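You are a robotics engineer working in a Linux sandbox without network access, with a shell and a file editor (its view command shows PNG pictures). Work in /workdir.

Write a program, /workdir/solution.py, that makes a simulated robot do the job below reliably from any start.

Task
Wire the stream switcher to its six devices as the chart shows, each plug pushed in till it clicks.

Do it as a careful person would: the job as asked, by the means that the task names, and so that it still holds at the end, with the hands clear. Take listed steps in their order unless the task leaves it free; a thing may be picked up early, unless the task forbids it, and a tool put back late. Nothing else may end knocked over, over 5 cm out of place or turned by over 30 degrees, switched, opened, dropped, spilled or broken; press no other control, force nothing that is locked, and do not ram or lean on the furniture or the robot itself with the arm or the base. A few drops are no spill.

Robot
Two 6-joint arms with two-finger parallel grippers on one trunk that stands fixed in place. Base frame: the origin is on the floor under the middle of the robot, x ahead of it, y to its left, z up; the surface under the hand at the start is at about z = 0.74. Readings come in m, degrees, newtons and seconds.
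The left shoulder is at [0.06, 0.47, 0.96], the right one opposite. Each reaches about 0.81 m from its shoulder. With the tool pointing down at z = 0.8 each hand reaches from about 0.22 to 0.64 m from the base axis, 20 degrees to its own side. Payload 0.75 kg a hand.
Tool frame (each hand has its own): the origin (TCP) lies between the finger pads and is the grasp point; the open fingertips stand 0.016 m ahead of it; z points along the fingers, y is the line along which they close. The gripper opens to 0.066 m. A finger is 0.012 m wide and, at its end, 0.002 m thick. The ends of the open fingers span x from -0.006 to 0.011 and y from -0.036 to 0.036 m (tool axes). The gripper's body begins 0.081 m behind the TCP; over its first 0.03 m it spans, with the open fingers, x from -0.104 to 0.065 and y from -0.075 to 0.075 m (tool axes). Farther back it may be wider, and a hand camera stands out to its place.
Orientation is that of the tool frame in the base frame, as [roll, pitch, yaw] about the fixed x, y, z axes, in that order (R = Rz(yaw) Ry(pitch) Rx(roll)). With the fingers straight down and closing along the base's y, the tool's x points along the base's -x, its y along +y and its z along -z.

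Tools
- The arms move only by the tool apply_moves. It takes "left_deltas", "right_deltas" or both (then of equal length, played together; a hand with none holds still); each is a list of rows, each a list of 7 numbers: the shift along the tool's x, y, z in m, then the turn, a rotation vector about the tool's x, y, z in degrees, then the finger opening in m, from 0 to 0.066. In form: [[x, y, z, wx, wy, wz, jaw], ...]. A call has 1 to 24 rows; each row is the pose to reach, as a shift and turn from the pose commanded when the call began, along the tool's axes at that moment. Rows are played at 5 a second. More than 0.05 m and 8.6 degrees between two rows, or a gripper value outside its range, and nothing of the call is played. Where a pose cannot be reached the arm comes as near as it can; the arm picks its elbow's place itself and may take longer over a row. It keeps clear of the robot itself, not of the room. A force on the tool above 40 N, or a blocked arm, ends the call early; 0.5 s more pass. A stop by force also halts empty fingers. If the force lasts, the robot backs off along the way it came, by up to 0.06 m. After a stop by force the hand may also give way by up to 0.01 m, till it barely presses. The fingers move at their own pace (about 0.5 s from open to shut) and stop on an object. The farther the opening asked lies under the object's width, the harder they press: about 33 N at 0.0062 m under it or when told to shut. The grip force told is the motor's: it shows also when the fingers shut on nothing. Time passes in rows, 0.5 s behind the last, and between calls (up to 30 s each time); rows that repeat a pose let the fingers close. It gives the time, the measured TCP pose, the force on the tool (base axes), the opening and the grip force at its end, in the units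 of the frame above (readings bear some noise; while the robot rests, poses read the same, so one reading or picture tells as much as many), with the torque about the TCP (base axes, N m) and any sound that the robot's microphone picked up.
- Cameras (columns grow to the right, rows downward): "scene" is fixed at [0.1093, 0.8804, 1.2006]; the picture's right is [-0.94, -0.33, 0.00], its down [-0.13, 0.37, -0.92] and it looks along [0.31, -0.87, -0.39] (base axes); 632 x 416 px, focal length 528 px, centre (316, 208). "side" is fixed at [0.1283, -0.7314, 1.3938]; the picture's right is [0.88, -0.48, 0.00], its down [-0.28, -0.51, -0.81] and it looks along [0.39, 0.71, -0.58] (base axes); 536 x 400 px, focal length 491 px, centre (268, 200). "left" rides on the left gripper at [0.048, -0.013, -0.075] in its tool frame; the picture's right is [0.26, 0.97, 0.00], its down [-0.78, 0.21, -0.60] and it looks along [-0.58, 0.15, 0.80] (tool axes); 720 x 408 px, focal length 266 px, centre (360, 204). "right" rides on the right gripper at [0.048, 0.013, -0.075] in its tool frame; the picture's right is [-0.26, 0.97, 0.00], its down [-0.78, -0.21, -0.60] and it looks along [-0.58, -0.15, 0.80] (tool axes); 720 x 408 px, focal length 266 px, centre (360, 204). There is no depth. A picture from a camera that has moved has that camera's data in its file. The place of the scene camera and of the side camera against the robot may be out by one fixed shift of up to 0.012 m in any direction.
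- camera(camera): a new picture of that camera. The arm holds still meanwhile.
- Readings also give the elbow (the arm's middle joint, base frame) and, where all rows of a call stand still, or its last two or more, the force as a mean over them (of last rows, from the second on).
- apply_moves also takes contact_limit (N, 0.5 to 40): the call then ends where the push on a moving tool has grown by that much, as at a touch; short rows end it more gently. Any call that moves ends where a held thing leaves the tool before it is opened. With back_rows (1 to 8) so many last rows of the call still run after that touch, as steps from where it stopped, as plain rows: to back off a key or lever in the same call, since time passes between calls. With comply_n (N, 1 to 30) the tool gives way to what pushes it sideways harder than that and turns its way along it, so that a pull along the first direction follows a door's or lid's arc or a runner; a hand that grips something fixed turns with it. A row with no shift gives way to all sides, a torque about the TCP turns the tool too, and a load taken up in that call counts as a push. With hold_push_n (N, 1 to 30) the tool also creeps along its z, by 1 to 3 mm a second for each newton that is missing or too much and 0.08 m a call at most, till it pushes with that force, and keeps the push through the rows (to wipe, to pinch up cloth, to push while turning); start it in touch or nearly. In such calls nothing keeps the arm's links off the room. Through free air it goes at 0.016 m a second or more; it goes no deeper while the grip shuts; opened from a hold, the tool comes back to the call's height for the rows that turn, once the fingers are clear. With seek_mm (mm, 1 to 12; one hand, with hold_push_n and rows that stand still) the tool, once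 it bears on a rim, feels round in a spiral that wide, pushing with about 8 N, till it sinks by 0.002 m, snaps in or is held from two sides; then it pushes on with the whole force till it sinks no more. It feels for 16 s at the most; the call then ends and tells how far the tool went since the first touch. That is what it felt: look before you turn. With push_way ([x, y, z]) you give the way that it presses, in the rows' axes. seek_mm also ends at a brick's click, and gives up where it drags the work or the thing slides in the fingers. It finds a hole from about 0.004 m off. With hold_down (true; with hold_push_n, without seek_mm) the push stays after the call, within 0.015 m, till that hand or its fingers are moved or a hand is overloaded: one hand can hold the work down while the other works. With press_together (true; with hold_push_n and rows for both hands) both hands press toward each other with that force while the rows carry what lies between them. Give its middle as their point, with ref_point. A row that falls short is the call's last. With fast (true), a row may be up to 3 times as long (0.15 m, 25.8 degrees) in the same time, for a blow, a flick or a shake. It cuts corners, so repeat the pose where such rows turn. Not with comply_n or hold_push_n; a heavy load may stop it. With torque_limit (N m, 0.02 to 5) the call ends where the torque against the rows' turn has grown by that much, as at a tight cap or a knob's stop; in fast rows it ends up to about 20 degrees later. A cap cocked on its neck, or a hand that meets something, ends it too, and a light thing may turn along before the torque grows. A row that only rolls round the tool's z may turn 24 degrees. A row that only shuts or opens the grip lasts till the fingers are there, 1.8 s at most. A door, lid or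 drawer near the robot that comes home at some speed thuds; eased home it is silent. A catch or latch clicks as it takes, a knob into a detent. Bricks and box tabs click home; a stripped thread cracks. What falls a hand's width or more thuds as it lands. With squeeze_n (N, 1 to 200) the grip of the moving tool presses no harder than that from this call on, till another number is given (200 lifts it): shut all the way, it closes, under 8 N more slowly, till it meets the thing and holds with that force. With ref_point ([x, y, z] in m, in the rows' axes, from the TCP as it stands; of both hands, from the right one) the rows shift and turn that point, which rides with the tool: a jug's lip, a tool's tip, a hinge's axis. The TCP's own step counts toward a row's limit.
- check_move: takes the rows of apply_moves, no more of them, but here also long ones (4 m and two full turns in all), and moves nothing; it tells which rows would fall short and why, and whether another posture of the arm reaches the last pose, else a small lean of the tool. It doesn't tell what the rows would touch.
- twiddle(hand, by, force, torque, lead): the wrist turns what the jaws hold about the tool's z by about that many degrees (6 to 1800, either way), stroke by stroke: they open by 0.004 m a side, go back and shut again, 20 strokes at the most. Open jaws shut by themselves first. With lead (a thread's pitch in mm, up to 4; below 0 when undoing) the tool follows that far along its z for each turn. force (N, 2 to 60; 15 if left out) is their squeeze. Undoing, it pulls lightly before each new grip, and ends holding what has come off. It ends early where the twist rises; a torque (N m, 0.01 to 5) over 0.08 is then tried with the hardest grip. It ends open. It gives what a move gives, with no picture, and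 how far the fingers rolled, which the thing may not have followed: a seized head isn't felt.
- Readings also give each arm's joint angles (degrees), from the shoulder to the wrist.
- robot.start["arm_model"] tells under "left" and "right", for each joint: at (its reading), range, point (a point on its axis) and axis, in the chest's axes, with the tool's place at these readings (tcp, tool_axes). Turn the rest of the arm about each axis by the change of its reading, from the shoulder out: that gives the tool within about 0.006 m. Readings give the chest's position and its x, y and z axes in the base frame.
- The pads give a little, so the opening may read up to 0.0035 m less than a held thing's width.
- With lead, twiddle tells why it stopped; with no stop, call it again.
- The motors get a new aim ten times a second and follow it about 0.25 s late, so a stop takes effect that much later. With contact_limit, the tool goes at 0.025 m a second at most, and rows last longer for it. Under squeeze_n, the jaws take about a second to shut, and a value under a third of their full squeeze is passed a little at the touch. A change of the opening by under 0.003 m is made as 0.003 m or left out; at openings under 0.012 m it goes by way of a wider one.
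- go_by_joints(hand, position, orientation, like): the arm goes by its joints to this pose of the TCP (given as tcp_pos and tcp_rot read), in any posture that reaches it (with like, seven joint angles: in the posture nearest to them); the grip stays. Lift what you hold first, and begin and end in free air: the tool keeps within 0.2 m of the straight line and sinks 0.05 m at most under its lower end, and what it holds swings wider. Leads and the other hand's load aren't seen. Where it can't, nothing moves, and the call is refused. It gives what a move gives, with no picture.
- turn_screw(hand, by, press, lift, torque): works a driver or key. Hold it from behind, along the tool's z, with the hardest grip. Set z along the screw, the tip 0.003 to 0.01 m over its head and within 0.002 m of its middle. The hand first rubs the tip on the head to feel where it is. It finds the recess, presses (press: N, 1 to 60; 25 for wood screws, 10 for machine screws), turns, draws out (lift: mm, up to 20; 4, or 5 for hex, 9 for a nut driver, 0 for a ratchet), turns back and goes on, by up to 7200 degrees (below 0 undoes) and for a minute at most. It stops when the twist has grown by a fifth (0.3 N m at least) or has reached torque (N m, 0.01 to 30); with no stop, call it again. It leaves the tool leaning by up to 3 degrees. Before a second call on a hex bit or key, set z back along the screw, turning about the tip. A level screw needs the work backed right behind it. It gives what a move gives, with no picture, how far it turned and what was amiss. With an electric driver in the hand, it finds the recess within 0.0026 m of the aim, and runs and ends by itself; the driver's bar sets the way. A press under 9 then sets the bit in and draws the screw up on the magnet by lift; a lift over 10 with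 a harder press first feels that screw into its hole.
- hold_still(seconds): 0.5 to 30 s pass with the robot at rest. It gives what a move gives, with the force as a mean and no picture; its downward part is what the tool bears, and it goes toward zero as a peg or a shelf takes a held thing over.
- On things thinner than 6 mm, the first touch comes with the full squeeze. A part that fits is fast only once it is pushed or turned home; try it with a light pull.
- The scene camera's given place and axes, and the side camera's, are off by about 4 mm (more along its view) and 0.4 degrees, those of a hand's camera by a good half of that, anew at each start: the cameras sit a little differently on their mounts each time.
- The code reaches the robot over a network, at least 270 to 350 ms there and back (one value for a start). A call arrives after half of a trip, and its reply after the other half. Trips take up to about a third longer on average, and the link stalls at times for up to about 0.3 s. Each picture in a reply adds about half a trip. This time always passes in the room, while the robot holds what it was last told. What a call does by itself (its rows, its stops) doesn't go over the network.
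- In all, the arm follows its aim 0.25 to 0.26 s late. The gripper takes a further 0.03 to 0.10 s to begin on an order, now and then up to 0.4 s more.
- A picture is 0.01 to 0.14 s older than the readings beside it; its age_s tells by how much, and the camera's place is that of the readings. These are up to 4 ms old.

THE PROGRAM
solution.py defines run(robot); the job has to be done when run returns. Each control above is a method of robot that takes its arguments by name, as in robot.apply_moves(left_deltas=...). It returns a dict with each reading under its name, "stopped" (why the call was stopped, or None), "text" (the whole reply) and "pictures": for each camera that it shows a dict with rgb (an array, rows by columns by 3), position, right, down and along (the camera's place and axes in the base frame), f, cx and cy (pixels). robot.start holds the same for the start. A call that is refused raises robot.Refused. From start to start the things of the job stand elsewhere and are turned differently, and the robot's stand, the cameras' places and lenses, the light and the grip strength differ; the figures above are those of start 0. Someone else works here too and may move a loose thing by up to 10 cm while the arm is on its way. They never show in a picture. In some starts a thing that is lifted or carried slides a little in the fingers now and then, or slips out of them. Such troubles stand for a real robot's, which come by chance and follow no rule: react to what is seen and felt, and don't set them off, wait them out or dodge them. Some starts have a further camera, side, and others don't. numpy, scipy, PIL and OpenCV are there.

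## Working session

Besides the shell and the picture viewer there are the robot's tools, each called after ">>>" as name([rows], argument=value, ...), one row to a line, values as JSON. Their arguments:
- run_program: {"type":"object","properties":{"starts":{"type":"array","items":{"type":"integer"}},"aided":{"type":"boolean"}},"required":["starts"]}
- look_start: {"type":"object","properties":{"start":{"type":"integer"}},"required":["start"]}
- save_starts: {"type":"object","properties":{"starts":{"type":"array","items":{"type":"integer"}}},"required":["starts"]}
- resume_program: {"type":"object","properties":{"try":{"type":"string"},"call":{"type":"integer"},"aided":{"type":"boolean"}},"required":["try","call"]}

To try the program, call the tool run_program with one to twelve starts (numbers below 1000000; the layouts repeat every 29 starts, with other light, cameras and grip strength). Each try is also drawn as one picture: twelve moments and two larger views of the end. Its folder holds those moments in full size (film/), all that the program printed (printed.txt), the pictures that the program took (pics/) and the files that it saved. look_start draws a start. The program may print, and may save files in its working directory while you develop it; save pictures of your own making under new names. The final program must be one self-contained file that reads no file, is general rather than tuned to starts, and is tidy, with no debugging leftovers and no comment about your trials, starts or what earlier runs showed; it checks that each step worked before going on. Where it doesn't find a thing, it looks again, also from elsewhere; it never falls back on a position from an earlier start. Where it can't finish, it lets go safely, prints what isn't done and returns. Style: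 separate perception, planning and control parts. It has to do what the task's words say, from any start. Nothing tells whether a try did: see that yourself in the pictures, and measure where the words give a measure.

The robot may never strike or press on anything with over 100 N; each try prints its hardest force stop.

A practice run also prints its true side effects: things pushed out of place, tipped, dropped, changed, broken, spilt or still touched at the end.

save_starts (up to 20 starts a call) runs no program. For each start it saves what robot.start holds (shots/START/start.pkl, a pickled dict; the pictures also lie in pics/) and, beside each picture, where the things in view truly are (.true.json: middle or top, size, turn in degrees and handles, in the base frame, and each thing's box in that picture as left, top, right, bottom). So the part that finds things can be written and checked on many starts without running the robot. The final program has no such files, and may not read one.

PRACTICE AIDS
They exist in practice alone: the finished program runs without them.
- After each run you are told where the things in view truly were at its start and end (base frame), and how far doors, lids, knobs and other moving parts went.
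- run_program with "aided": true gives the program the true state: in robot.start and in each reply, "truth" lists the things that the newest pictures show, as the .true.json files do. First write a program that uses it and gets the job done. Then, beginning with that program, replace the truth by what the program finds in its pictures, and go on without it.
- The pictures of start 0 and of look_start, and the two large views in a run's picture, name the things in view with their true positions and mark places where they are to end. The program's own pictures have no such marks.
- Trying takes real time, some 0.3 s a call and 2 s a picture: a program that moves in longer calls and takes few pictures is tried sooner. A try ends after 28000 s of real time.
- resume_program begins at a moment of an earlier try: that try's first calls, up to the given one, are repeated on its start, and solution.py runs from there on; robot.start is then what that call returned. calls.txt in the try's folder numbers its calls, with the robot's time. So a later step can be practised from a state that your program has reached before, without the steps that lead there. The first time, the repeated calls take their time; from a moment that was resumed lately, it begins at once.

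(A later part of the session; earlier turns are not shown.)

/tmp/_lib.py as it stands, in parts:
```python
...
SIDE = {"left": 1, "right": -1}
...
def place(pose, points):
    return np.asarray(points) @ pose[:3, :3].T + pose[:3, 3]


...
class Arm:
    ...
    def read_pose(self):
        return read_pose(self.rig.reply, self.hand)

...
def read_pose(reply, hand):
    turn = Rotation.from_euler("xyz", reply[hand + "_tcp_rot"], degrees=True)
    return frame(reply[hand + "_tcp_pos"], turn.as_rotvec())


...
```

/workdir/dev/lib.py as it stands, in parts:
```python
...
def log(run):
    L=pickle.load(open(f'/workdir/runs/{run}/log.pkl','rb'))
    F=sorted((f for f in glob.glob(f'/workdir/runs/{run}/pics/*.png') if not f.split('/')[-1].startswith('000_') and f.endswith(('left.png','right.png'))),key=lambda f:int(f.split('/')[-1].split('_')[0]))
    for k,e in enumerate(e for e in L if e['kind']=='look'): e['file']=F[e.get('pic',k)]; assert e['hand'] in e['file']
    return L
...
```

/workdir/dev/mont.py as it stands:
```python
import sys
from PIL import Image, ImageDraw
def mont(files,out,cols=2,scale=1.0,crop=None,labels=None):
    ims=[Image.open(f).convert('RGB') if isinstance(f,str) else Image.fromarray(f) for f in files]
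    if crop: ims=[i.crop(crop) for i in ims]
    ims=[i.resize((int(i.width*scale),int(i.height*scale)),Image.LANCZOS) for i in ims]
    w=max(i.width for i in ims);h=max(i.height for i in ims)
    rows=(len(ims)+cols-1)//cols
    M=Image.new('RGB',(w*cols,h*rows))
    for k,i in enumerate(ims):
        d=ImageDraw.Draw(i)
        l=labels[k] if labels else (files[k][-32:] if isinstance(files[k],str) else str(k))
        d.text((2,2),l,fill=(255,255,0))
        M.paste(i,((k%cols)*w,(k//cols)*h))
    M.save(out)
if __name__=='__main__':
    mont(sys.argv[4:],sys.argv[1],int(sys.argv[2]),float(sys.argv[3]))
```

```bash
cd /workdir && cat src/p7*.py && grep -n "def fit_fingers" -A32 src/p4*.py
```

```text
# ---------------------------------------------------------------- control: one arm

OPEN = 0.066


class Setback(Exception):
    """A step did not work out; the job goes on from a new look."""


class Reversed(Setback):
    """A plug's cord is where its tip was thought to be."""


class Caught(Setback):
    """The hand or what it holds cannot move on freely."""


class Stopped(Caught):
    """The robot ended a move early."""


class Refusal(Stopped):
    """The robot would not begin a move."""


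class Arm:
    """Moves one hand to true poses, making up for its readings' errors and its joints' friction."""

    # A joint sags by so much per metre of lever, and sticks till its aim leads it by so much more.
    SAG = np.array([0, 2.15, 2.15, 3, 3.3, 0]) * DEG
    FRICTION = np.array([0.26, 0.69, 0.5, 0.28, 0.18, 0.42]) * DEG
    STIFFNESS = np.array([72, 140, 220, 70, 45, 10])

    def __init__(self, rig, hand):
        self.rig, self.hand, self.survey = rig, hand, rig.survey
        self.chain = rig.survey.chains[hand]
        self.aim, self.jaw = self.read_pose, self.opening
        self.held = self.grasped = None

    @property
    def joints(self):
        return self.chain.blend(np.radians(self.rig.reply[self.hand + "_joint angles"]), self.read_pose)

    @property
    def read_pose(self):
        return read_pose(self.rig.reply, self.hand)

    @property
    def opening(self):
        return self.rig.reply[self.hand + "_gripper_width"]

    @property
    def force(self):
        return np.array(self.rig.reply[self.hand + "_contact_force"])

    @property
    def pose(self):
        return self.survey.tool(self.hand, self.joints, self.read_pose)

    def joints_for(self, goal, near=None):
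        return self.survey.joints_for(self.hand, goal, self.joints if near is None else near)[0]

    def sag(self, joints):
        return self.SAG * self.chain.jacobian(joints)[1][2]

    def relax(self):
        """Note that a stop has made the motors hold the arm where it is."""
        self.aim = self.chain.forward(self.joints + self.sag(self.joints))

    def play(self, aims):
        """Send poses to the motors, 24 at a time."""
        for first in range(0, len(aims), 24):
            steps = [untwist(inverse(self.aim) @ aim) for aim in aims[first:first + 24]]
            rows = [[*step[:3], *np.degrees(step[3:]), self.jaw] for step in steps]
            reply = self.rig.call("apply_moves", **{self.hand + "_deltas": np.array(rows).tolist()})
            self.aim = aims[first:first + 24][-1]
            short = untwist(inverse(self.aim) @ self.read_pose)
            far_short = length(short[:3]) + 0.1 * length(short[3:]) > 0.03
            if reply["stopped"] or far_short and "out of reach" in reply["text"]:
                self.relax()
                raise Stopped(reply["stopped"] or "out of reach")

    def aim_for(self, target, lead):
        aim = np.clip(target + self.sag(target) + lead, self.chain.low + 0.2 * DEG, self.chain.high - 0.2 * DEG)
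        return self.chain.forward(aim)

    def led(self, target, way, lead):
        """The aim that brings the joints to a target when they come to it by a given way."""
        lead = np.where(way > 0.04 * DEG, np.maximum(lead, self.FRICTION), lead)
        lead = np.where(way < -0.04 * DEG, np.minimum(lead, -self.FRICTION), lead)
        return self.aim_for(target, lead)

    def pressing(self, goal, way, force=np.zeros(3), point=np.zeros(3)):
        """The aim at which the tool, come to a goal along a way, presses with a force at a point of its own."""
        target = self.joints_for(goal)
        turns = target - self.joints_for(frame(-0.01 * way) @ goal, target)
        jacobian = self.chain.jacobian(target)[1]
        torques = jacobian.T @ np.r_[force, np.cross(goal[:3, :3] @ point, force)]
        return self.aim_for(target, self.FRICTION * np.tanh(turns / (0.15 * DEG)) + torques / self.STIFFNESS)

    def move(self, *goals, pace=0.03, jaw=None):
        """Go along straight lines through true poses."""
        self.jaw = self.jaw if jaw is None else jaw
        aims = [self.aim]
        for start, goal in zip([self.pose, *goals], goals):
            joints = self.joints_for(goal, self.chain.posture(goal))
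            way = joints - self.joints_for(toward(goal, start, 0.01), joints)
            aims += between(aims[-1], self.led(joints, way, np.zeros(6)), pace)
        self.play(aims[1:])

    def settle(self, goal, along, tolerances, rounds=5):
        """Nudge the hand till its pinch is at its place for a goal, within tolerances along a frame's axes."""
        for done in range(rounds + 1):
            miss = (place(self.pose, PINCH) - place(goal, PINCH)) @ along[:3, :3]
            if abs(miss / tolerances).max() < 1 + 0.2 * done or done == rounds:
                return abs(miss / tolerances).max()
            joints, target = self.joints, self.joints_for(goal)
            lead = self.chain.solve(self.aim, joints)[0] - joints - self.sag(target)
            lead = np.clip(lead, -2.5 * self.FRICTION, 2.5 * self.FRICTION)
            self.play(between(self.aim, self.led(target, target - joints, lead), 0.012))

    def grip(self, jaw):
        self.jaw = jaw
        self.play([self.aim])

    def anchor(self, goal):
        """Go to a true pose in free air by an absolute order, after which the aim is known for sure."""
        target = self.joints_for(goal, self.chain.posture(goal))
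        aim, like = self.chain.forward(target), np.zeros(7)
        like[self.chain.moving] = np.degrees(target)
        angles = Rotation.from_matrix(aim[:3, :3]).as_euler("xyz", degrees=True)
        try:
            reply = self.rig.call("go_by_joints", hand=self.hand, position=aim[:3, 3].tolist(),
                                  orientation=angles.tolist(), like=like.tolist())
        except Refusal:
            self.move(goal)
            return
        self.aim = aim
        if reply["stopped"]:
            self.relax()

    def rest(self):
        """Wait, and listen, till the arm has stopped swinging or creeping."""
        for _ in range(4):
            before = self.read_pose
            self.rig.call("hold_still", seconds=0.5)
            if length((self.read_pose - before)[:3, 3]) < 0.3 * MM:
                return

    def still_picture(self):
        for _ in range(3):
            picture = self.rig.call("camera", camera=self.hand)["pictures"][self.hand]
            sight = Sight(self.hand, picture, self.joints, self.opening)
            if length((sight.read_pose - self.read_pose @ self.survey.mounts[self.hand])[:3, 3]) < 1.8 * MM:
                break
            self.rest()
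        return sight

    def look(self, box=None, moves=((0, 0, 0),)):
        """Take a picture and learn from it about all boxes, or about one that may have made one of some moves."""
        sight, survey = self.still_picture(), self.survey
        survey.begin(sight)
        fingers = sight.hidden
        if self.held:
            self.held, slid = fit_held(sight, survey.mount(self.hand), self.grasped)
            self.grasped = self.held if slid else self.grasped
            pose = inverse(survey.mount(self.hand)) @ self.held.pose
            sight.hidden = fingers | sight.cover(plug_pieces(self.held.colour), pose, 4)
        sight.hidden = sight.hidden | sight.other_leads(None) | survey.filled_mask(sight)
        if box:
            travel = np.abs(moves).max()
            spread = 0.8 * MM + travel / 6, 0.5 * MM + travel / 6, 0.4 * DEG + 5 * travel
            share = survey.follow(sight, box, moves, spread)
            sight.fits = {box: share if share > 0.85 else survey.refind(sight, box, max(0.88, share + 0.1)) or share}
        else:
            sight.fits = survey.update(sight) if self.hand in survey.locked else {}
        sight.hidden = fingers
        return sight


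class Rig:
    """The robot, its newest readings, what it has heard and what is known of the room."""

    def __init__(self, robot):
        self.robot, self.reply = robot, robot.start
        start = robot.start
        mounts = {hand: inverse(read_pose(start, hand)) @ Sight(hand, start["pictures"][hand], None, 0).read_pose
                  for hand in HANDS}
        self.survey = Survey({hand: Chain(start, hand) for hand in HANDS}, mounts)
        self.arms = {hand: Arm(self, hand) for hand in HANDS}
        self.heard = Counter()

    def call(self, control, **arguments):
        try:
            reply = getattr(self.robot, control)(**arguments)
        except self.robot.Refused as refusal:
            raise Refusal(str(refusal)) from refusal
        if "left_tcp_pos" in reply:
            self.reply = reply
        sounds = str(reply.get("heard"))
        self.heard.update(click="snap" in sounds or "click" in sounds, pop="pop" in sounds)
        return reply


def read_pose(reply, hand):
    turn = Rotation.from_euler("xyz", reply[hand + "_tcp_rot"], degrees=True)
    return frame(reply[hand + "_tcp_pos"], turn.as_rotvec())
98:    def fit_fingers(self, sight):
99-        """Find where the camera sits on its hand from the outline of the open, empty fingers; tells whether it did."""
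100-        pieces, free = finger_pieces(sight.jaw), self.index[sight.hand][6:12]
101-
102-        def edges_of(poses, reach):
103-            hidden = sight.cover(pieces[2:], poses[0], 8)
104-            outlines = [sight.outline(piece, poses[0], 5) for piece in pieces[:2]]
105-            return [join([sight.edges(sight.grey, [part[outline[0][:, 2] > -0.015] for part in outline],
106-                                      hidden, reach, -1) for outline in outlines])]
107-
108-        # A lit finger has edges within its outline too, so the fit begins at several places.
109-        best = 0.8, None
110-        for aside, reach in ((0, 16), (3, 16), (-3, 16), (3, 10), (-3, 10)):
111-            start = self.estimate.value.copy()
112-            start[free[1]] += aside * MM
113-            estimate, [(good, expected)] = fit_edges(
114-                sight, self.estimate, lambda state: [inverse(self.mount(sight.hand, state))], edges_of,
115-                (reach, 10, 6, 3, 2), start, free)
116-            best = max(best, (good / max(expected, 1), estimate), key=lambda entry: entry[0])
117-        self.estimate = best[1] or self.estimate
118-        return best[1] is not None
119-
120-    def spots(self, sight):
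121-        """Possible sockets as rows of x, y, area and pixel."""
122-        spots, camera = sight.dark_spots(), self.camera(sight)
123-        rays = sight.rays(spots[:, :2]) @ camera[:3, :3].T
124-        spots, rays = spots[rays[:, 2] < -0.15], rays[rays[:, 2] < -0.15]
125-        depth = (SOCKET_HEIGHT - camera[2, 3]) / rays[:, 2]
126-        area = spots[:, 2] * (depth / sight.focal) ** 2 / abs(rays[:, 0])
127-        return np.c_[camera[:2, 3] + depth[:, None] * rays[:, :2], area, spots[:, :2]]
128-
129-    def fit_boxes(self, sight, boxes, prior, reaches, edges_of=None, start=None):
130-        def poses_of(state):
```

```bash
cd /workdir && cat src/p6*.py
```

```text
# ---------------------------------------------------------------- planning: grips

Grip = namedtuple("Grip", "hand lean back")

PINCH = MM * np.array([3.5, 0, 11])
FINGER_END = MM * np.array([8.4, 0, 16.5])
HAND_BODY = np.array(list(product(np.linspace(-0.104, 0.065, 8), (-0.075, 0, 0.075), (-0.081,))))
FINGER_FRONTS = MM * np.array([(x, side * y, z) for x, y, z in ((-2.5, 15, 17), (-11, 23, -3), (-20, 30, -23))
                               for side in (1, -1)])
LEANS = np.arange(10, 47, 3) * DEG
BEST_LEAN = 31 * DEG
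# Distances from a plug's front at which it can be held, with what each costs.
BACKS = {18 * MM: 0, 24 * MM: 0.7, 12 * MM: 1, 28 * MM: 2}
GRIPS = [Grip(*grip) for grip in product(HANDS, LEANS, BACKS)]
CORD_GRIPS = [Grip(hand, lean * DEG, 0) for hand, lean in product(HANDS, (25, 10, 0, 40))]
CARRY_HEIGHT = TABLE + 55 * MM
PLUG_ROOM = 27 * MM


def tool_at(x, y, z, lean=0.0, heading=0.0):
    return level((x, y, z), heading) @ leaning(lean)


def grip_pose(colour, grip):
    """The tool in the frame of a plug that it holds, with its fingers ending just over the plug's underside."""
    turn = leaning(grip.lean)
    height = -CHART[colour].body[2] * MM / 2 + 1.5 * MM - place(turn, FINGER_END)[2]
    return frame((-grip.back - place(turn, PINCH)[0], 0, height)) @ turn


def hover_pose(pose, distance):
    return pose @ frame((0, 0, -distance))


def reach_margin(survey, hand, pose):
    """How far the joints are from their limits and the wrist from turning over; below 0 if out of reach."""
    chain = survey.chains[hand]
    joints, miss = survey.joints_for(hand, pose, chain.posture(pose))
    if miss > 0.5 * MM or abs(joints[5]) > 155 * DEG:
        return -1.0
    return min(chain.slack(joints), joints[4] - 10 * DEG, joints[3] + 110 * DEG, 55 * DEG - joints[3])


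def within_reach(survey, hand, start, goal, margin=0.0):
    """The last pose in reach on the way from one pose to another."""
    poses = reversed(between(start, goal, 0.008))
    return next((pose for pose in poses if reach_margin(survey, hand, pose) > margin), start)


def is_clear(survey, pose):
    """Whether the hand stays over the table, the plugged-in leads and the boxes, and its fingers before the boxes."""
    body, fingers = place(pose, HAND_BODY), place(pose, FINGER_FRONTS)
    behind = body[:, 0] - survey.fronts(body[:, 1])
    heights = np.select([behind > 0.025, behind > -0.008, behind > -0.06], [0.13, 0.058, 0.035], 0.015)
    return (body[:, 2] > TABLE + heights).all() and (fingers[:, 0] < survey.fronts(fingers[:, 1]) - 2 * MM).all()


def pose_cost(survey, hand, pose):
    margin = reach_margin(survey, hand, pose) if is_clear(survey, pose) else -1
    return np.inf if margin < 0 else 3 * max(0, 1 - margin / (6 * DEG)) ** 2


def grip_cost(grip):
    return BACKS.get(grip.back, 0) + ((grip.lean - BEST_LEAN) / (14 * DEG)) ** 2


def is_alike(first, second):
    return first.back == second.back and abs(first.lean - second.lean) < 4 * DEG


def pick_cost(survey, plug, grip):
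    pose = flattened(plug).pose @ grip_pose(plug.colour, grip)
    cost = pose_cost(survey, grip.hand, pose)
    return cost if np.isinf(cost) else max(cost, pose_cost(survey, grip.hand, hover_pose(pose, 0.05)))


def taking_pose(survey, grip, plug):
    """The pose at which the fingers meet a plug: level or, if it rests askew, as far askew as the hand can follow."""
    if plug.engaged:
        return seated(plug).pose
    flat, hold = flattened(plug), grip_pose(plug.colour, grip)
    rise = middle_of(plug)[2] - middle_of(flat)[2]
    pose = raised(flat.pose, rise * (rise > 2 * MM))
    tilt = untwist(inverse(pose) @ plug.pose)[3:5]
    if length(tilt) > 6 * DEG and plug.share > 0.85:
        ends = FINGER_END + np.outer((1, -1), (0, body_width(plug.colour) / 2 + 5 * MM, 0))
        for share in (1, 0.8, 0.6, 0.4, 0.2):
            askew = pose @ MIDDLE @ frame(turn=np.r_[share * tilt, 0]) @ inverse(MIDDLE)
            askew = raised(askew, max(0, TABLE + MM - place(askew @ hold, ends)[:, 2].min()))
            if pose_cost(survey, grip.hand, askew @ hold) < 2:
                return askew
    return pose


def finite(costs):
    return {key: cost for key, cost in costs.items() if np.isfinite(cost)}


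def plugging_costs(survey, box, colour):
    """The grips with which a plug can be pushed home in a box that may yet slide back, with their costs."""
    costs = {}
    for grip in GRIPS:
        home, before, behind = (survey.socket(box, colour) @ frame((x, 0, 0)) @ grip_pose(colour, grip)
                                for x in (0, -0.05, 0.015))
        cost = pose_cost(survey, grip.hand, home)
        if np.isfinite(cost):
            costs[grip] = (cost + grip_cost(grip) + pose_cost(survey, grip.hand, before)
                           + 2 * np.clip(1 - reach_margin(survey, grip.hand, behind) / (3 * DEG), 0, 3))
    return finite(costs)


def finger_room(obstacles, others, plug, back, width):
    """The cost of what lies in the fingers' way or would be shut in between them, and the best gap to leave."""
    along = np.arange(-12, 7) * MM - back
    shut_in = taken(others, plug, along[4:-2], np.arange(MM - width / 2, width / 2, MM)).sum() / 9
    options = []
    for gap, cost in ((7 * MM, 0), (4 * MM, 0.3), (2 * MM, 1)):
        strip = width / 2 + np.arange(1.5 * MM, gap + 3.5 * MM, MM)
        options.append((cost + shut_in + taken(obstacles, plug, along, np.r_[strip, -strip]).sum() / 12, gap))
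    return min(options)


def crowding(obstacles, plug):
    """The cost of laying a plug down where other things lie."""
    along = np.arange(-(BODY + BOOT) * MM, tip_length(plug.colour), 2 * MM)
    return 30 * taken(obstacles, plug, along, np.arange(-24, 25, 2) * MM).mean()


def pull_distance(obstacles, plug, back):
    """How far a plug has to be drawn back to come out from under the cords that cross it."""
    along = np.arange(-back, tip_length(plug.colour), MM)
    crossed = taken(obstacles, plug, along, np.arange(-3, 4) * MM).mean(0) > 0.4
    return along[-1] - along[crossed][0] + 5 * MM if crossed.sum() > 2 else 0.0


def view_pose(survey, hand, x, y, height, lean=0.0, heading=0.0):
    """A pose for looking or, if it is out of reach, the nearest one on the way to it."""
    easy = tool_at(0.36, SIDE[hand] * max(0.27, SIDE[hand] * y), TABLE + height)
    return within_reach(survey, hand, easy, tool_at(x, y, TABLE + height, lean, heading), 2 * DEG)


def view_over(survey, hand, x, y, height=0.17, lean=0.0):
    """A pose from which the hand's camera looks down on a place."""
    x = np.clip(x - 0.05, 0.26, survey.part("switcher")[0] - 0.12 + 0.14 * lean)
    return view_pose(survey, hand, x, y, height, lean)


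# ---------------------------------------------------------------- planning: where the leads go

# A plug is taken with a grip, with a gap beside it, drawn back by a pull and brought to a box or a spot.
# With a grip for cords, plug and spot stand for the pinched place on a cord and for where it is dragged.
Step = namedtuple("Step", "plug grip gap pull box spot")


def cord_path(survey, colour):
    """Points (x, y) along which a lead will lie once both its plugs are in."""
    sockets = [survey.socket(box, colour) for box in ("switcher", CHART[colour].device)]
    first, second = (place(socket, np.outer(np.linspace(0, -BODY - BOOT, 6), (MM, 0, 0)))[:, :2] for socket in sockets)
    chord, share = second[-1] - first[-1], np.linspace(0, 1, 50)[:, None]
    depth = np.sqrt(3 / 16 * max((CORD * MM) ** 2 - chord @ chord, 0))
    return np.vstack([first, first[-1] + share * chord - 4 * share * (1 - share) * [depth, 0], second])


def is_within(path, plug):
    return path[:, 1].min() < middle_of(plug)[1] < path[:, 1].max()


def is_endangered(path, plug, margin=0.0):
    """Whether a lead that comes to lie along a path would cover a plug or sweep over it."""
    points = place(plug.pose, np.outer(np.linspace(-BODY * MM, tip_length(plug.colour), 6), (1, 0, 0)))[:, :2]
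    if length(points[:, None] - path).min() < body_width(plug.colour) / 2 + 0.014 + margin:
        return True
    bow = path[6:-6][np.argsort(path[6:-6, 1])]
    return is_within(path, plug) and points[0, 0] < np.interp(points[0, 1], bow[:, 1], bow[:, 0])


def must_cross(path, other):
    inside = [path[:, 1].min() < y < path[:, 1].max() for y in other[[0, -1], 1]]
    return inside[0] != inside[1]


def clearings(table, path, colour):
    """A lead's plugs that should go aside before another lead is laid along a path, each with a stretch (y) to go to.

    Unless the two leads must cross, both plugs belong on one side of the path, or the leads get hooked.
    """
    plugs = table.loose[colour]
    ys = np.array([middle_of(plug)[1] for plug in plugs])
    if len(plugs) < 2 or must_cross(path, cord_path(table.survey, colour)):
        return [(plug, (y - 0.084, y + 0.084)) for plug, y in zip(plugs, ys) if is_endangered(path, plug)]
    border = min(path[[0, -1], 1], key=lambda y: abs(y - ys.mean()))
    side = np.sign(ys.mean() - border)
    (near, near_plug), (far, far_plug) = sorted(zip(side * (ys - border), plugs), key=lambda entry: entry[0])
    moves = []
    if near < 0 or is_endangered(path, near_plug):
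        moves.append((near_plug, border + side * np.array([0.034, max(0.046, far - 0.022)])))
    if moves and far < 0.08 or is_endangered(path, far_plug):
        moves.insert(0, (far_plug, border + side * np.array([max(0.085, far - 0.06), max(0.11, far + 0.06)])))
    return moves


def lead_order(table, colours):
    """The order of some leads in which the fewest plugs go aside or get behind cords, least of all taut ones."""
    harm = {}
    for first, later in permutations(colours, 2):
        path = cord_path(table.survey, first)
        tautness = np.ptp(path[:, 1]) / (CORD * MM)
        aside = sum(1 + 15 * abs(np.clip(middle_of(plug)[1], *sorted(stretch)) - middle_of(plug)[1])
                    for plug, stretch in clearings(table, path, later))
        behind = sum(is_within(path, plug) for plug in table.loose[later]) * (0.2 + 4 * tautness ** 4)
        harm[first, later] = aside + behind + 10 * (table.wanted(later) < table.wanted(first))
    return min(permutations(colours), key=lambda order: sum(harm[pair] for pair in combinations(order, 2)))


def moves_of(table, colour):
    """A lead's loose plugs with their boxes, in the best order: short ways first, and none past the other plug."""
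    plugs = sorted(table.loose[colour], key=lambda plug: -middle_of(plug)[1])

    def cost(move):
        start, end = middle_of(move[0])[1], table.survey.socket(move[1], colour)[1, 3]
        return abs(end - start) + any((middle_of(plug)[1] - start) * (end - middle_of(plug)[1]) > 0 for plug in plugs)

    boxes = table.open_sockets(colour)
    return sorted((zip if len(plugs) == len(boxes) else product)(plugs, boxes), key=cost)


class Handling:
    """Works out how one loose plug can be taken, and where it can be laid down."""

    def __init__(self, table, plug, history=()):
        """The history lists the grips used on this lead so far, each with what came of it."""
        self.table, self.survey, self.plug = table, table.survey, plug
        self.recent = [outcome for _, outcome in history[-2:]]
        self.slant = (0, 0, 50, -50)[sum(outcome == "dragged" for _, outcome in history) % 4] * DEG
        self.others, obstacles = table.obstacles(plug, own_cord=False), table.obstacles(plug)
        self.rooms = {back: finger_room(obstacles, self.others, plug, back, body_width(plug.colour)) for back in BACKS}
        failed = [grip for grip, outcome in history if outcome in ("missed", "failed")]
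        self.picks = finite({grip: pick_cost(self.survey, plug, grip) + self.rooms[grip.back][0]
                             + sum(0.9 for old in failed if is_alike(old, grip)) for grip in GRIPS})

    def step(self, grip, box=None, spot=None):
        pull = pull_distance(self.others, self.plug, grip.back)
        return Step(self.plug, grip, self.rooms[grip.back][1], pull, box, spot)

    def drag(self, cord, dearest=np.inf):
        """The step that draws the plug into the open by its cord, unless it costs more than so much."""
        pinches, seen = [], self.table.cords[self.plug.colour] * self.table.seen
        for distance, here in cord:
            room, gap = finger_room(self.others, self.others, here, 0, CORD_WIDTH * MM)
            cost = room + 15 * (distance - 0.04) + max(0, abs(heading_of(here.pose)) - 1)
            if cost < dearest and distance < 0.22 and cord_likeness(seen, here) > 0.3:
                pinches += [(cost + pick_cost(self.survey, here, grip) + grip_cost(grip) / 8, distance, here, grip, gap)
                            for grip in CORD_GRIPS]
        for cost, distance, here, grip, gap in sorted(pinches, key=lambda pinch: pinch[0])[:20]:
            spot = self.drag_end(here, distance, grip) if cost < dearest else None
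            if spot:
                return Step(here, grip, gap, 0, None, spot)
        return None

    def drag_end(self, here, distance, grip):
        """Where a pinched cord is best drawn to, so that its plug trails into a free place."""
        colour, heading, ends = here.colour, heading_of(here.pose), []
        fixed = [place(self.survey.socket(*socket), (-(BODY + BOOT) * MM, 0, 0))
                 for socket in self.survey.filled if socket[1] == colour]
        for way, pull in product(np.arange(-90, 91, 15) * DEG, (0.045, 0.07, 0.095, 0.13)):
            x, y, _ = end = place(level(here.pose[:3, 3], way), (-pull, 0, 0))
            span = (self.plug.pose[:3, 3] - end)[:2]
            trailing = lying(colour, *end[:2] + distance * span / length(span), np.arctan2(span[1], span[0]))
            if (length(span) > distance + 0.025 and x > 0.265 and trailing.pose[0, 3] > self.survey.fronts(y) - 0.18
                    and all(length(end - point) + distance < 0.39 for point in fixed)):
                bends = abs(way - self.slant) + abs(way - heading) / 2
                spot = lying(colour, x, y, heading + np.clip(way / 2 - heading, -70 * DEG, 70 * DEG))
                ends.append((crowding(self.others, trailing) + bends + 10 * pull, spot))
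        ends.sort(key=lambda end: end[0])
        return next((spot for _, spot in ends if pick_cost(self.survey, spot, grip) < 3), None)

    def swing(self, cord):
        """The step that turns a plug toward the boxes by a pinch just behind it, with the hand facing either way."""
        options, heading = [], heading_of(self.plug.pose)
        for (distance, here), about, grip in product(cord[1:3], (0, np.pi), CORD_GRIPS):
            room, gap = finger_room(self.others, self.others, here, 0, CORD_WIDTH * MM)
            x, y = here.pose[:2, 3]
            front = self.survey.fronts(y) - distance
            way = [lying(here.colour, x + share * (np.clip(x, front - 0.14, front - 0.09) - x), y,
                         heading_of(here.pose) + about - share * heading) for share in np.linspace(0, 1, 7)]
            cost = room + grip.lean + max(pick_cost(self.survey, pinch, grip) for pinch in way)
            options.append((cost, Step(way[0], grip, gap, 0, None, way[-1])))
        cost, step = min(options, key=lambda option: option[0])
        return step if np.isfinite(cost) else None

    def to_socket(self, box):
        """The next step toward a socket: into the open, to a spot where a better grip takes over, or straight there."""
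        pushes = plugging_costs(self.survey, box, self.plug.colour)
        easiest = min(self.picks.values(), default=np.inf)
        cord = trace_cord(self.table, self.plug)
        if not self.picks:
            return self.drag(cord) or self.swing(cord)
        drag = self.recent != ["dragged"] * 2 and self.drag(cord, easiest - 4 + 8 * (self.recent == ["missed"] * 2))
        if drag:
            return drag
        direct = {grip: self.picks[grip] + pushes[grip] for grip in self.picks if grip in pushes}
        grip = min(direct, key=direct.get, default=None)
        if pushes and (grip is None or direct[grip] > easiest + min(pushes.values()) + 4 and "laid" not in self.recent):
            return self.relay(box, sorted(pushes, key=pushes.get)[:2]) or grip and self.step(grip, box)
        return grip and self.step(grip, box)

    def relay(self, box, takers):
        """The step to a spot from which one of some grips can take the plug on, even if its cord turns it."""
        side, ends = SIDE[takers[0].hand], [middle_of(self.plug)[1], self.survey.socket(box, self.plug.colour)[1, 3]]
        stretch = min(*ends, 0.03 * side) - 0.05, max(*ends, 0.03 * side) + 0.05
        spots = [(cost + abs(heading), spot) for heading in (0, 20 * DEG * side)
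                 for cost, spot in free_spots(self.table, self.plug, stretch, (0.05, 0.07, 0.09, 0.11, 0.13), heading)
                 if length(middle_of(spot) - middle_of(self.plug)) > 0.02]
        least = min(cost for cost, _ in spots)
        return (self.to_spot([spot for spot in spots if spot[0] < least + 4], takers, 30 * DEG)
                or self.to_spot(spots, takers, 10 * DEG))

    def aside(self, stretch, paths=()):
        """The step to a spot within a stretch that is safe from the first of some paths, and if possible from all."""
        y = middle_of(self.plug)[1]
        others = np.array([middle_of(other)[1] for other in self.table.plugs() if other is not self.plug])
        spots = [(cost + sum(is_endangered(path, spot) for path in paths)
                  + 1.5 * ((others - y) * (spot.pose[1, 3] - others) > 0).sum(), spot)
                 for cost, spot in free_spots(self.table, self.plug, stretch, (0.015, 0.03, 0.045, 0.06))
                 if not (paths and is_endangered(paths[0], spot, 5 * MM))]
        return self.to_spot([spot for spot in spots if spot[0] < 4],
                            [Grip(hand, lean * DEG, 18 * MM) for hand, lean in product(HANDS, (31, 40))])

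    def to_spot(self, spots, takers, turn=0.0):
        """The step to the cheapest of some spots at which one of some grips can take the plug, turned by so much."""
        firsts = sorted(self.picks, key=lambda grip: self.picks[grip] + grip_cost(grip) / 2)
        firsts = [grip for k, grip in enumerate(firsts) if all(grip[:2] != other[:2] for other in firsts[:k])]
        for _, spot in sorted(spots, key=lambda entry: entry[0]):
            if any(self.can_take(spot, grip, turn) for grip in takers):
                for grip in firsts:
                    if pick_cost(self.survey, spot, grip) < 2:
                        return self.step(grip, spot=spot)
        return None

    def can_take(self, spot, grip, turn):
        side, (x, y) = SIDE[grip.hand], spot.pose[:2, 3]
        plugs = [lying(spot.colour, x, y - 0.015 * side, heading_of(spot.pose) + by) for by in {turn, -turn}]
        return all(pick_cost(self.survey, plug, grip) < 1.5 for plug in plugs)


def free_spots(table, plug, stretch, distances, heading=0.0):
    """Spots within a stretch (y), with the tip some distances before the boxes, each with its cost.

    It is dear to go past the lead's other plug, as that twists its loop, which then catches on other cords.
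    """
    obstacles, start, spots = table.obstacles(plug, own_cord=False), middle_of(plug)[1], []
    twins = [middle_of(twin)[1] for twin in table.loose[plug.colour] if twin is not plug]
    for y, distance in product(np.linspace(*stretch, 2 + int(np.ptp(stretch) / 0.012)), distances):
        front = table.survey.fronts(y + np.array([-0.03, 0, 0.03])).min()
        spot = lying(plug.colour, front - tip_length(plug.colour) - distance, y, heading)
        cost = crowding(obstacles, spot) + 5 * abs(y - start) + 8 * abs(distance - np.median(distances))
        spots.append((cost + sum(6 for twin in twins if np.sign(twin - start) * (twin - y) < 0.015), spot))
    return spots


def spot_near(table, plug, grip):
    """A free spot at which a plug that is held with a grip can be laid down near by."""
    y = middle_of(plug)[1]
    spots = free_spots(table, plug, (y - 0.048, y + 0.048), (0.04, 0.06, 0.08))
    return min(spots, key=lambda entry: entry[0] + min(pick_cost(table.survey, entry[1], grip), 20))[1]


def hop(table, row, way):
    """The step that brings the second of four plugs in a row between the last two, or that makes room for this."""
    _, hopper, hurdle, last = (way * middle_of(plug)[1] for plug in row)
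    if last - hurdle > 2 * PLUG_ROOM:
        plug, stretch = row[1], (hurdle + PLUG_ROOM, last - PLUG_ROOM)
    elif last - hopper > 3 * PLUG_ROOM + 0.01:
        plug, stretch = row[2], (hopper + PLUG_ROOM, last - 2 * PLUG_ROOM - 0.01)
    else:
        plug, stretch = row[1], (last - 4.5 * PLUG_ROOM, last - 4 * PLUG_ROOM)
    return Handling(table, plug).aside(way * np.array(stretch))
```

```bash
cd /workdir && grep -n "def fit_held" -A28 src/p5*.py; grep -l "robot's body" runs/02*/dbg.txt runs/01[7-9]*/dbg.txt | head -20; grep -h "robot's body" runs/02*/dbg.txt runs/01[7-9]*/dbg.txt | cut -c1-330 | head -20; cat dev/hooks.py | head -80
```

```text
146:def fit_held(sight, mount, grasped):
147-    """The held plug as it was grasped, unless the picture shows that it has slid; also tells whether it has."""
148-    grasped = grasped._replace(doubt=np.zeros((7, 7)))
149-    steady = fit_plug(sight, mount, grasped, STEADY * (0.1 if grasped.engaged else 1) ** (UNITS < 1), (4, 3, 2))
150-    if steady.share > 0.85:
151-        return steady, False
152-    tipped = [(TIPPED, (7, 4, 3, 2), pitch) for pitch in (0, 6, -6)]
153-    if grasped.engaged:
154-        trials = [([(PUSHED_BACK, (7, 4, 3, 2), 0)], 0.17), (tipped, 0.35)]
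155-    else:
156-        trials = [(tipped, 0.17), ([(SLID, (7, 4, 3, 2), 0), (SLID, (20, 13, 8, 4, 3, 2), 0)], 0.17)]
157-    best = steady
158-    for trial, margin in trials:
159-        fits = [fit_plug(sight, mount, grasped, drift, reaches, pitch * DEG) for drift, reaches, pitch in trial]
160-        best = preferred([best], [fit for fit in fits if fit.share > 0.75 and is_slip(mount, grasped, fit)], margin)
161-    return best, best is not steady
162-
163-
164-def is_reversed(survey, sight, plug):
165-    """Whether a plug fits better the other way round, with its cord where its tip was thought to be."""
166-    if merit(fit_plug(sight, survey.camera(sight), reversed_plug(plug), LYING_FLAT)) < merit(plug) + 0.04:
167-        return False
168-    cords = Plan(survey, sight, Plan.FLAT).likeness(plug.colour)
169-    return taken(cords, plug, np.arange(12, 24) * MM, np.arange(-5, 6) * MM).max(0).mean() > 0.5
170-
171-
172-def lies_over(sight, mount, plug):
173-    """Whether another lead lies on a held plug between the fingers or before them; glare looks like a white one."""
174-    _, width, height = CHART[plug.colour].body
runs/020_start54/dbg.txt
runs/024_start139/dbg.txt
  #2554 t3853 la [292.  113.7 766.6] F[-12.5, 24.5, 27.2] w10.8  ["left hand out of reach, approached as far as the arm can: row 2 (row 2: the arm would meet the robot's body; short by 0.005 m and 0.0 degrees)"]
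  #2556 t3855 la [290.6 107.7 758.3] F[-2.2, 9.8, 5.3] w24.7  ["left hand out of reach, approached as far as the arm can: row 1 (row 1: the arm would meet the robot's body; short by 0.01 m and 0.0 degrees)"]
  #2557 t3856 la [290.6 107.6 758.3] F[-1.9, 9.6, 5.4] w24.7  ["left hand out of reach, approached as far as the arm can: row 1 (row 1: the arm would meet the robot's body; short by 0.01 m and 0.0 degrees)"]
  #2558 t3857 la [290.6 107.6 758.3] F[-0.9, 9.3, 5.6] w24.7  ["left hand out of reach, approached as far as the arm can: row 1 (row 1: the arm would meet the robot's body; short by 0.01 m and 0.0 degrees)"]
  #2574 t3883 la [271.8 114.1 812. ] F[3.8, -4.6, -1.0] w19.0  ["left hand out of reach, approached as far as the arm can: row 8 (row 8: the arm would meet the robot's body; short by 0.007 m and 4.0 degrees)"]
  #2575 t3884 la [271.6 114.3 812. ] F[4.9, -6.3, -2.0] w19.0  ["left hand out of reach, approached as far as the arm can: row 1 (row 1: the arm would meet the robot's body; short by 0.014 m and 0.0 degrees)"]
  #2675 t4033 la [267.4 201.8 787.9] F[-3.0, 4.0, 4.1] w27.8  ["left hand out of reach, approached as far as the arm can: row 2 (row 2: the arm would meet the robot's body; short by 0.007 m and 0.0 degrees)"]
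  #2676 t4034 la [267.6 201.7 787.7] F[-2.5, 3.4, 3.1] w27.8  ["left hand out of reach, approached as far as the arm can: row 1 (row 1: the arm would meet the robot's body; short by 0.006 m and 1.0 degrees)"]
  #2678 t4036 la [268.4 200.7 787.4] F[-2.9, 4.7, 2.6] w27.8  ["left hand out of reach, approached as far as the arm can: row 1 (row 1: the arm would meet the robot's body; short by 0.011 m and 1.0 degrees)"]
  #2719 t4098 la [255.9 210.6 810.8] F[0.8, 0.0, 3.4] w27.8  ["left hand out of reach, approached as far as the arm can: row 1 (row 1: the arm would meet the robot's body; short by 0.008 m and 1.0 degrees)"]
  #2721 t4100 la [255.  210.3 810.2] F[1.4, 1.2, 4.3] w27.8  ["left hand out of reach, approached as far as the arm can: row 1 (row 1: the arm would meet the robot's body; short by 0.004 m and 0.0 degrees)"]
  #2726 t4106 la [254.8 210.5 809.9] F[0.3, 0.2, 2.7] w27.8  ["left hand out of reach, approached as far as the arm can: row 1 (row 1: the arm would meet the robot's body; short by 0.009 m and 0.0 degrees)"]
  #2766 t4169 la [256.2 210.1 801.4] F[0.0, 5.3, 2.6] w27.8  ["left hand out of reach, approached as far as the arm can: row 2 (row 2: the arm would meet the robot's body; short by 0.009 m and 2.0 degrees)"]
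  #2768 t4171 la [255.8 209.7 801.2] F[-0.6, 5.4, 2.9] w27.8  ["left hand out of reach, approached as far as the arm can: row 1 (row 1: the arm would meet the robot's body; short by 0.006 m and 2.0 degrees)"]
  #2770 t4173 la [255.2 209.  800.1] F[-0.8, 4.0, 3.1] w27.8  ["left hand out of reach, approached as far as the arm can: row 1 (row 1: the arm would meet the robot's body; short by 0.008 m and 1.0 degrees)"]
  #2795 t4207 la [215.8 245.6 797.9] F[2.6, 9.1, -4.9] w14.9  ["left hand out of reach, approached as far as the arm can: row 1 (row 1: the arm would meet the robot's body; short by 0.013 m and 0.0 degrees)"]
  #2829 t4284 la [192.6 249.2 842.7] F[2.0, -0.4, 4.2] w30.0  ["left hand out of reach, approached as far as the arm can: row 4 (row 4: the arm would meet the robot's body; short by 0.007 m and 2.0 degrees)"]
  #3046 t4659 la [238.5  72.9 812.3] F[0.6, 7.8, 2.7] w25.9  ["left hand out of reach, approached as far as the arm can: row 7 (row 7: the arm would meet the robot's body; short by 0.009 m and 3.0 degrees)"]
  #3056 t4673 la [254.2  75.9 793.1] F[-0.8, 2.0, 3.0] w25.9  ["left hand out of reach, approached as far as the arm can: row 1 (row 1: the arm would meet the robot's body; short by 0.008 m and 1.0 degrees)"]
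  #3067 t4693 la [238.7  71.8 812.4] F[-0.6, 9.3, 2.1] w25.9  ["left hand out of reach, approached as far as the arm can: row 7 (row 7: the arm would meet the robot's body; short by 0.009 m and 3.0 degrees)"]

# ---- dev hooks
import pickle as _pk, traceback as _tb, time as _time
_LOG = []; _N = [0]; _P = [-1]
np.set_printoptions(precision=4, suppress=True, linewidth=200)
_DBG = open('dbg.txt', 'w')
def dbg(*a): print(*a, file=_DBG, flush=True)
def _f(T): return f"{(T[:3,3]*1e3).round(1)}{np.degrees(Rotation.from_matrix(T[:3,:3]).as_euler('xyz')).round(1)}"
def _p(p): return f"{p.colour[0]}({p.pose[0,3]*1e3:.0f},{p.pose[1,3]*1e3:.0f},{np.degrees(heading_of(p.pose)):.0f})"
def _o(o): return f"{(o[:3]*1e3).round(1)}{np.degrees(o[3:]).round(1)}"
def _wrap(owner, name, before=None, after=None):
    old = owner[name] if isinstance(owner, dict) else getattr(owner, name)
    def new(*a, **k):
        if before: before(*a, **k)
        r = old(*a, **k)
        if after: after(r, *a, **k)
        return r
    owner.__setitem__(name, new) if isinstance(owner, dict) else setattr(owner, name, new)
def _sb(self, m): Exception.__init__(self, m); dbg('!!', f'#{_N[0]}', str(m)[:90])
Setback.__init__ = _sb
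def _step(job, r): dbg(f"== #{_N[0]} {r.box or ('spot' if r.grip.back else 'drag')} {_p(r.plug)} z{middle_of(r.plug)[2]*1e3:.0f} s{r.plug.share:.2f} {r.grip.hand[0]} lean{np.degrees(r.grip.lean):.0f} back{r.grip.back*1e3:.0f} gap{r.gap*1e3:.0f} pull{r.pull*1e3:.0f} {_p(r.spot) if r.spot else ''}")
_wrap(Job, 'arm_for', _step)
_wrap(Job, 'work_on', lambda j, c, later: dbg('  map', ' '.join(_p(p) + ('*' if j.table.is_fresh(p) else '') for p in j.table.plugs()), '|', c, ''.join(x[0] for x in later)))
_wrap(Scout, 'search', None, lambda r, s, c, *a: dbg('!!', f'#{_N[0]}', 'search', c, r))
_wrap(Scout, 'look_round', None, lambda r, s: dbg('boxes', {b: (s.survey.part(b) * [1e3, 1e3, 57.3]).round().tolist() for b in s.survey.known}))
_wrap(Plugging, 'line_up', None, lambda r, s, w: dbg(f"   lined h{w[2]*1e3:.1f} {_o(s.offset)}"))
_wrap(Plugging, 'thrust', None, lambda r, s, o, f, *a: dbg(f"    push ff{f} {_o(s.offset)} u{(s.unseen*1e3).round(1)}"))
_wrap(Plugging, 'rock', None, lambda r, s, o, f: dbg(f"    push ff{f} {_o(s.offset)} u{(s.unseen*1e3).round(1)} rock"))
_wrap(Plugging, 'rub', None, lambda r, s, o: dbg(f"    rub {_o(s.offset)} u{(s.unseen*1e3).round(1)}"))
_wrap(Plugging, 'enter', None, lambda r, s, o: dbg(f"   entered {r} {_o(s.offset)} u{(s.unseen*1e3).round(1)}"))
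_wrap(Plugging, 'run', None, lambda r, s: s.clicked or dbg('!!', f'#{_N[0]}', 'left in', _o(s.offset)))
_wrap(Handling, 'to_socket', None, lambda r, s, b: r or dbg('!!', f'#{_N[0]}', 'no route', _p(s.plug), len(s.picks)))
_wrap(Handling, 'aside', None, lambda r, s, *b: r or dbg('!!', f'#{_N[0]}', 'no aside', _p(s.plug)))
_wrap(globals(), 'lies_over', None, lambda r, *a: r and dbg('!!', f'#{_N[0]}', 'lies over'))
_wrap(Scout, 'find_hooks', None, lambda r, s: dbg('!!', f'#{_N[0]}', 'hooks', r))
_wrap(globals(), 'underpasses', None, lambda r, *a: dbg('    under', np.round(r, 3)))
_wrap(globals(), 'hop', lambda t, row, way: dbg('  map', ' '.join(_p(p) for p in row), '| hop', way))
_wrap(Job, 'unhook', None, lambda r, j, a, b: dbg('!!', f'#{_N[0]}', 'unhooked', ' '.join(_p(p) for p in j.table.loose[a] + j.table.loose[b])))
Job.TIME_LIMIT = 2000
_wrap(Job, 'uncover', lambda j, c: dbg('!!', f'#{_N[0]}', 'uncover', c))
_wrap(globals(), 'sight_cord', None, lambda r, a, old, g: dbg('    cord', _p(r), 'from', _p(old)))
def _last(): return [e for e in _LOG if e['kind'] == 'look'][-1]
def _seat(r, S, s, b, c):
    if r[0]: _last()['plugs'].append((c, inverse(S.camera(s)) @ r[0].pose))
    dbg('?? ', f'#{_N[0]}', b[:3], c[0], f"{_o(untwist(inverse(S.socket(b, c)) @ r[0].pose))} s{r[0].share:.2f} seen{r[0].seen:.2f}" if r[0] else 'none', 'OPEN' if r[1] else '')
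_wrap(globals(), 'seat_of', None, _seat)
def _sp(p, arm, old): _last()['plugs'].append((p.colour, inverse(_last()['cam']) @ p.pose)); dbg(f"    sight {_f(p.pose)} s{p.share:.2f} seen{p.seen:.2f} b{p.blur:.2f} from {_f(old.pose)}")
_wrap(globals(), 'sight_plug', None, _sp)
def _gr(p, s, m, t, old): _last()['plugs'].append((p.colour, inverse(m) @ p.pose)); _last()['grasp'] = tuple(old); dbg(f"    grasped {_f(p.pose)} s{p.share:.2f} b{p.blur:.2f} sd{np.sqrt(p.doubt[4,4])/DEG:.1f} from {_f(inverse(t) @ old.pose)}")
_wrap(globals(), 'fit_grasped', None, _gr)
_call = Rig.call; _H = ['left']
def _lcall(self, control, **a):
    _N[0] += 1
    try: r = _call(self, control, **a)
    except Refusal as e: raise
    if control == 'camera':
        _P[0] += 1
        return r
    extra = [l for l in r['text'].split('\n') if not l.startswith(('left_', 'right_', 'chest', 'time', 'left joints allow', 'right joints allow', 'stops so far', 'stopped in'))]
    _LOG.append(dict(kind='call', n=_N[0], control=control, args=a, reply={k: v for k, v in r.items() if k not in ('pictures',)},
                     aim={h: x.aim for h, x in self.arms.items()}, pose={h: x.pose for h, x in self.arms.items()}))
    h = a.get('hand') or ('left' if 'left_deltas' in a else 'right' if 'right_deltas' in a else _H[0]); _H[0] = h
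    dbg(f"  #{_N[0]} t{r['time']:.0f} {h[0]}{control[0]} {(self.arms[h].pose[:3, 3]*1e3).round(1)} F{r[h+'_contact_force']} w{r[h+'_gripper_width']*1e3:.1f} {'STOP ' + r['stopped'][15:130] if r['stopped'] else ''} {str(extra)[:200] if extra else ''}")
    return r
Rig.call = _lcall
_wrap(Arm, 'still_picture', lambda s: _S.__setitem__(0, _P[0]), lambda r, s: _P[0] - _S[0] > 1 and dbg('~~ retaken', _P[0] - _S[0] - 1)); _S = [0]
_look = Arm.look
def _llook(self, *a):
    before = Estimate(*[x.copy() for x in self.rig.survey.estimate]); was = self.grasped
    s = _look(self, *a); S = self.rig.survey; s.n = _N[0]
    _LOG.append(dict(kind='look', pic=_P[0], n=_N[0], hand=s.hand, joints=s.joints, jaw=s.jaw, cam=S.camera(s), mount=S.mount(s.hand), tool=S.tool_in(s), fits=s.fits,
                     boxes={b: S.box(b) for b in S.known}, before=tuple(before), known=list(S.known), filled=set(S.filled), plugs=[], args=a))
    if self.held: _LOG[-1]['plugs'].append((self.held.colour, inverse(S.mount(s.hand)) @ self.held.pose)); _LOG[-1]['held'] = tuple(self.held); _LOG[-1]['was'] = tuple(was)
    dbg(f"  look {s.n}", {k[:3]: round(float(v), 2) for k, v in s.fits.items()}, (S.part(a[0]) * [1e3, 1e3, 57.3]).round(1) if a else '',
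        f"held {_f(self.held.pose)} s{self.held.share:.2f} b{self.held.blur:.2f}{' slid' if self.grasped.pose is not was.pose else ''}{' eng' if was.engaged else ''}" if self.held else '')
    return s
Arm.look = _llook
def _upd(r, self, s):
    e = _last(); e['scan'] = True
    e['plugs'] += [(p.colour, inverse(e['cam']) @ p.pose) for p in self.plugs() if self.is_fresh(p)]
```

```bash
cd /workdir && sed -n 80,156p src/p1_geometry.py; sed -n 80,120p dev/hooks.py; cat dev/mk.sh; head -20 dev/t53.py
```

```text
def raised(pose, height):
    return frame((0, 0, height)) @ pose


class Chain:
    """Kinematics of one arm, from the model that the robot gives."""

    USUAL = np.radians([0, 20, 70, 0, 60, 0])

    def __init__(self, start, hand):
        model = start["arm_model"][hand]
        chest = np.eye(4)
        chest[:3, :3] = np.transpose(start["chest axes"])
        chest[:3, 3] = start["chest position"]
        self.moving = [j for j, (low, high) in enumerate(model["range"]) if high > low]
        self.rest = np.radians(model["at"])[self.moving]
        self.low, self.high = np.radians(model["range"])[self.moving].T
        axes = np.array(model["axis"])[self.moving] @ chest[:3, :3].T
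        self.axes = axes / length(axes)[:, None]
        self.points = place(chest, model["point"])[self.moving]
        turn = Rotation.from_matrix(np.transpose(model["tool_axes"])).as_rotvec()
        self.tool = chest @ frame(model["tcp"], turn)
        self.senses = np.sign(self.jacobian(self.USUAL)[1][5])

    def links(self, joints):
        poses = [np.eye(4)]
        for axis, point, angle in zip(self.axes, self.points, joints - self.rest):
            hinge = frame(turn=axis * angle)
            hinge[:3, 3] = point - hinge[:3, :3] @ point
            poses.append(poses[-1] @ hinge)
        return np.array(poses[1:])

    def forward(self, joints):
        return self.links(joints)[-1] @ self.tool

    def jacobian(self, joints):
        """The tool's pose, and its shift and turn per turn of each joint."""
        links = self.links(joints)
        pose = links[-1] @ self.tool
        axes = np.einsum("jab,jb->ja", links[:, :3, :3], self.axes)
        points = np.einsum("jab,jb->ja", links[:, :3, :3], self.points) + links[:, :3, 3]
        return pose, np.c_[np.cross(axes, pose[:3, 3] - points), axes].T

    def posture(self, pose):
        """Joint angles of the usual posture, swung and rolled toward a pose."""
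        swing = np.arctan2(*(pose[:2, 3] - self.points[0, :2])[::-1])
        roll = np.arctan2(-pose[0, 1], pose[1, 1]) - swing
        return self.USUAL + self.senses * [swing, 0, 0, 0, 0, roll]

    def solve(self, goal, joints, rounds=25):
        """Joint angles near the given ones that reach a pose, and by how much they miss it."""
        scale = np.array([1, 1, 1, 0.2, 0.2, 0.2])
        for _ in range(rounds):
            pose, jacobian = self.jacobian(joints)
            turn = cv2.Rodrigues(goal[:3, :3] @ pose[:3, :3].T)[0].ravel()
            miss = np.r_[goal[:3, 3] - pose[:3, 3], turn] * scale
            if length(miss) < 2e-5:
                break
            jacobian = jacobian * scale[:, None]
            step = np.linalg.solve(jacobian.T @ jacobian + 1e-5 * np.eye(6), jacobian.T @ miss)
            joints = joints + step * min(1, 0.4 / (abs(step).max() + 1e-12))
        return joints, length(miss)

    def blend(self, angles, pose):
        """The joint angles that agree best with the rounded readings of the joints and of the tool."""
        joints = angles[self.moving]
        at, jacobian = self.jacobian(joints)
        weights = np.repeat([DEG / MM, 1], 3)
        miss = np.r_[pose[:3, 3] - at[:3, 3], cv2.Rodrigues(pose[:3, :3] @ at[:3, :3].T)[0].ravel()] * weights
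        jacobian = jacobian * weights[:, None]
        return joints + np.linalg.solve(jacobian.T @ jacobian + np.eye(6), jacobian.T @ miss)

    def slack(self, joints):
        """How far the tightest joint is from its limit."""
        return np.minimum(joints - self.low, self.high - joints).min()
    e['plugs'] += [(p.colour, inverse(e['cam']) @ p.pose) for p in self.plugs() if self.is_fresh(p)]
_wrap(Table, 'update', None, _upd)
_run = run
def run(robot):
    t = _time.time()
    try: _run(robot)
    except Exception: dbg(_tb.format_exc()); print("EXC", _tb.format_exc()[-300:])
    finally: _pk.dump(_LOG, open('log.pkl', 'wb')); dbg('real', round(_time.time() - t), 'cpu', round(_time.process_time()), 'calls', _N[0])
#!/bin/bash
cd /workdir; cat src/p*.py $1 dev/hooks.py > solution.py; python3 -m py_compile solution.py
from lib import *
import os
rows=[]
for d in sorted(glob.glob('/workdir/runs/02[24]_start*')):
    run=os.path.basename(d)
    for e in log(run):
        if e['kind']=='look' and 'grasp' in e:
            s=sight_of(run,e); plug=Plug(*e['grasp'])
            seen=squared(shifted(flattened(plug) if not plug.engaged else plug,inverse(s.tool)))
            got=fit_grasped(s,s.mount,s.tool,plug)
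            tight=fit_plug(s,s.mount,seen,GRASPED_FLAT,(3,2,2))
            dd=lambda p:(inverse(seen.pose)@p.pose)[:3,3]*1e3
            rows.append((run,e['n'],plug.colour,got.share,dd(got),tight.share,dd(tight)))
pickle.dump(rows,open('/tmp/g.pkl','wb'))
print(len(rows),np.percentile([r[3] for r in rows],[1,5,10,25,50]),np.percentile([abs(r[4][0]) for r in rows],[50,90,99]))
for r in sorted(rows,key=lambda r:r[3])[:22]: print(r[0],r[1],r[2],'%.2f'%r[3],r[4].round(1),'%.2f'%r[5],r[6].round(1))
```

```bash
cd /workdir/dev && cat > t54.py <<'E'
from lib import *
import os
hit=[];ok=[]
for d in sorted(glob.glob('/workdir/runs/020_start54')+glob.glob('/workdir/runs/024_start*')):
    run=os.path.basename(d)
    for e in log(run):
        if e['kind']=='call' and e['control']=='apply_moves':
            h='left' if 'left_deltas' in e['args'] else 'right'
            P=read_pose(e['reply'],h); s=SIDE[h]
            pts=[place(P,(0,0,-z))*[1,s,1] for z in (0,0.1,0.2)]
            (hit if "robot's body" in e['reply']['text'] else ok).append((run,e['n'],np.r_[pts[0],pts[1],pts[2]]))
last=None
for r in hit:
    if last is None or np.abs(r[2]-last).max()>0.02: print(r[0],r[1],(r[2]*1e3).round())
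    last=r[2]
A=np.array([r[2] for r in ok if r[0].startswith('024')])
for k in np.argsort(A[:,6]+np.maximum(0,A[:,7]-0.12))[:12]: print((A[k]*1e3).round())
E
python3 t54.py
```

```text
Traceback (most recent call last):
  File "/workdir/dev/t54.py", line 6, in <module>
    for e in log(run):
             ~~~^^^^^
  File "/workdir/dev/lib.py", line 59, in log
    for k,e in enumerate(e for e in L if e['kind']=='look'): e['file']=F[e.get('pic',k)]; assert e['hand'] in e['file']
                                                                       ~^^^^^^^^^^^^^^^^
IndexError: list index out of range
```

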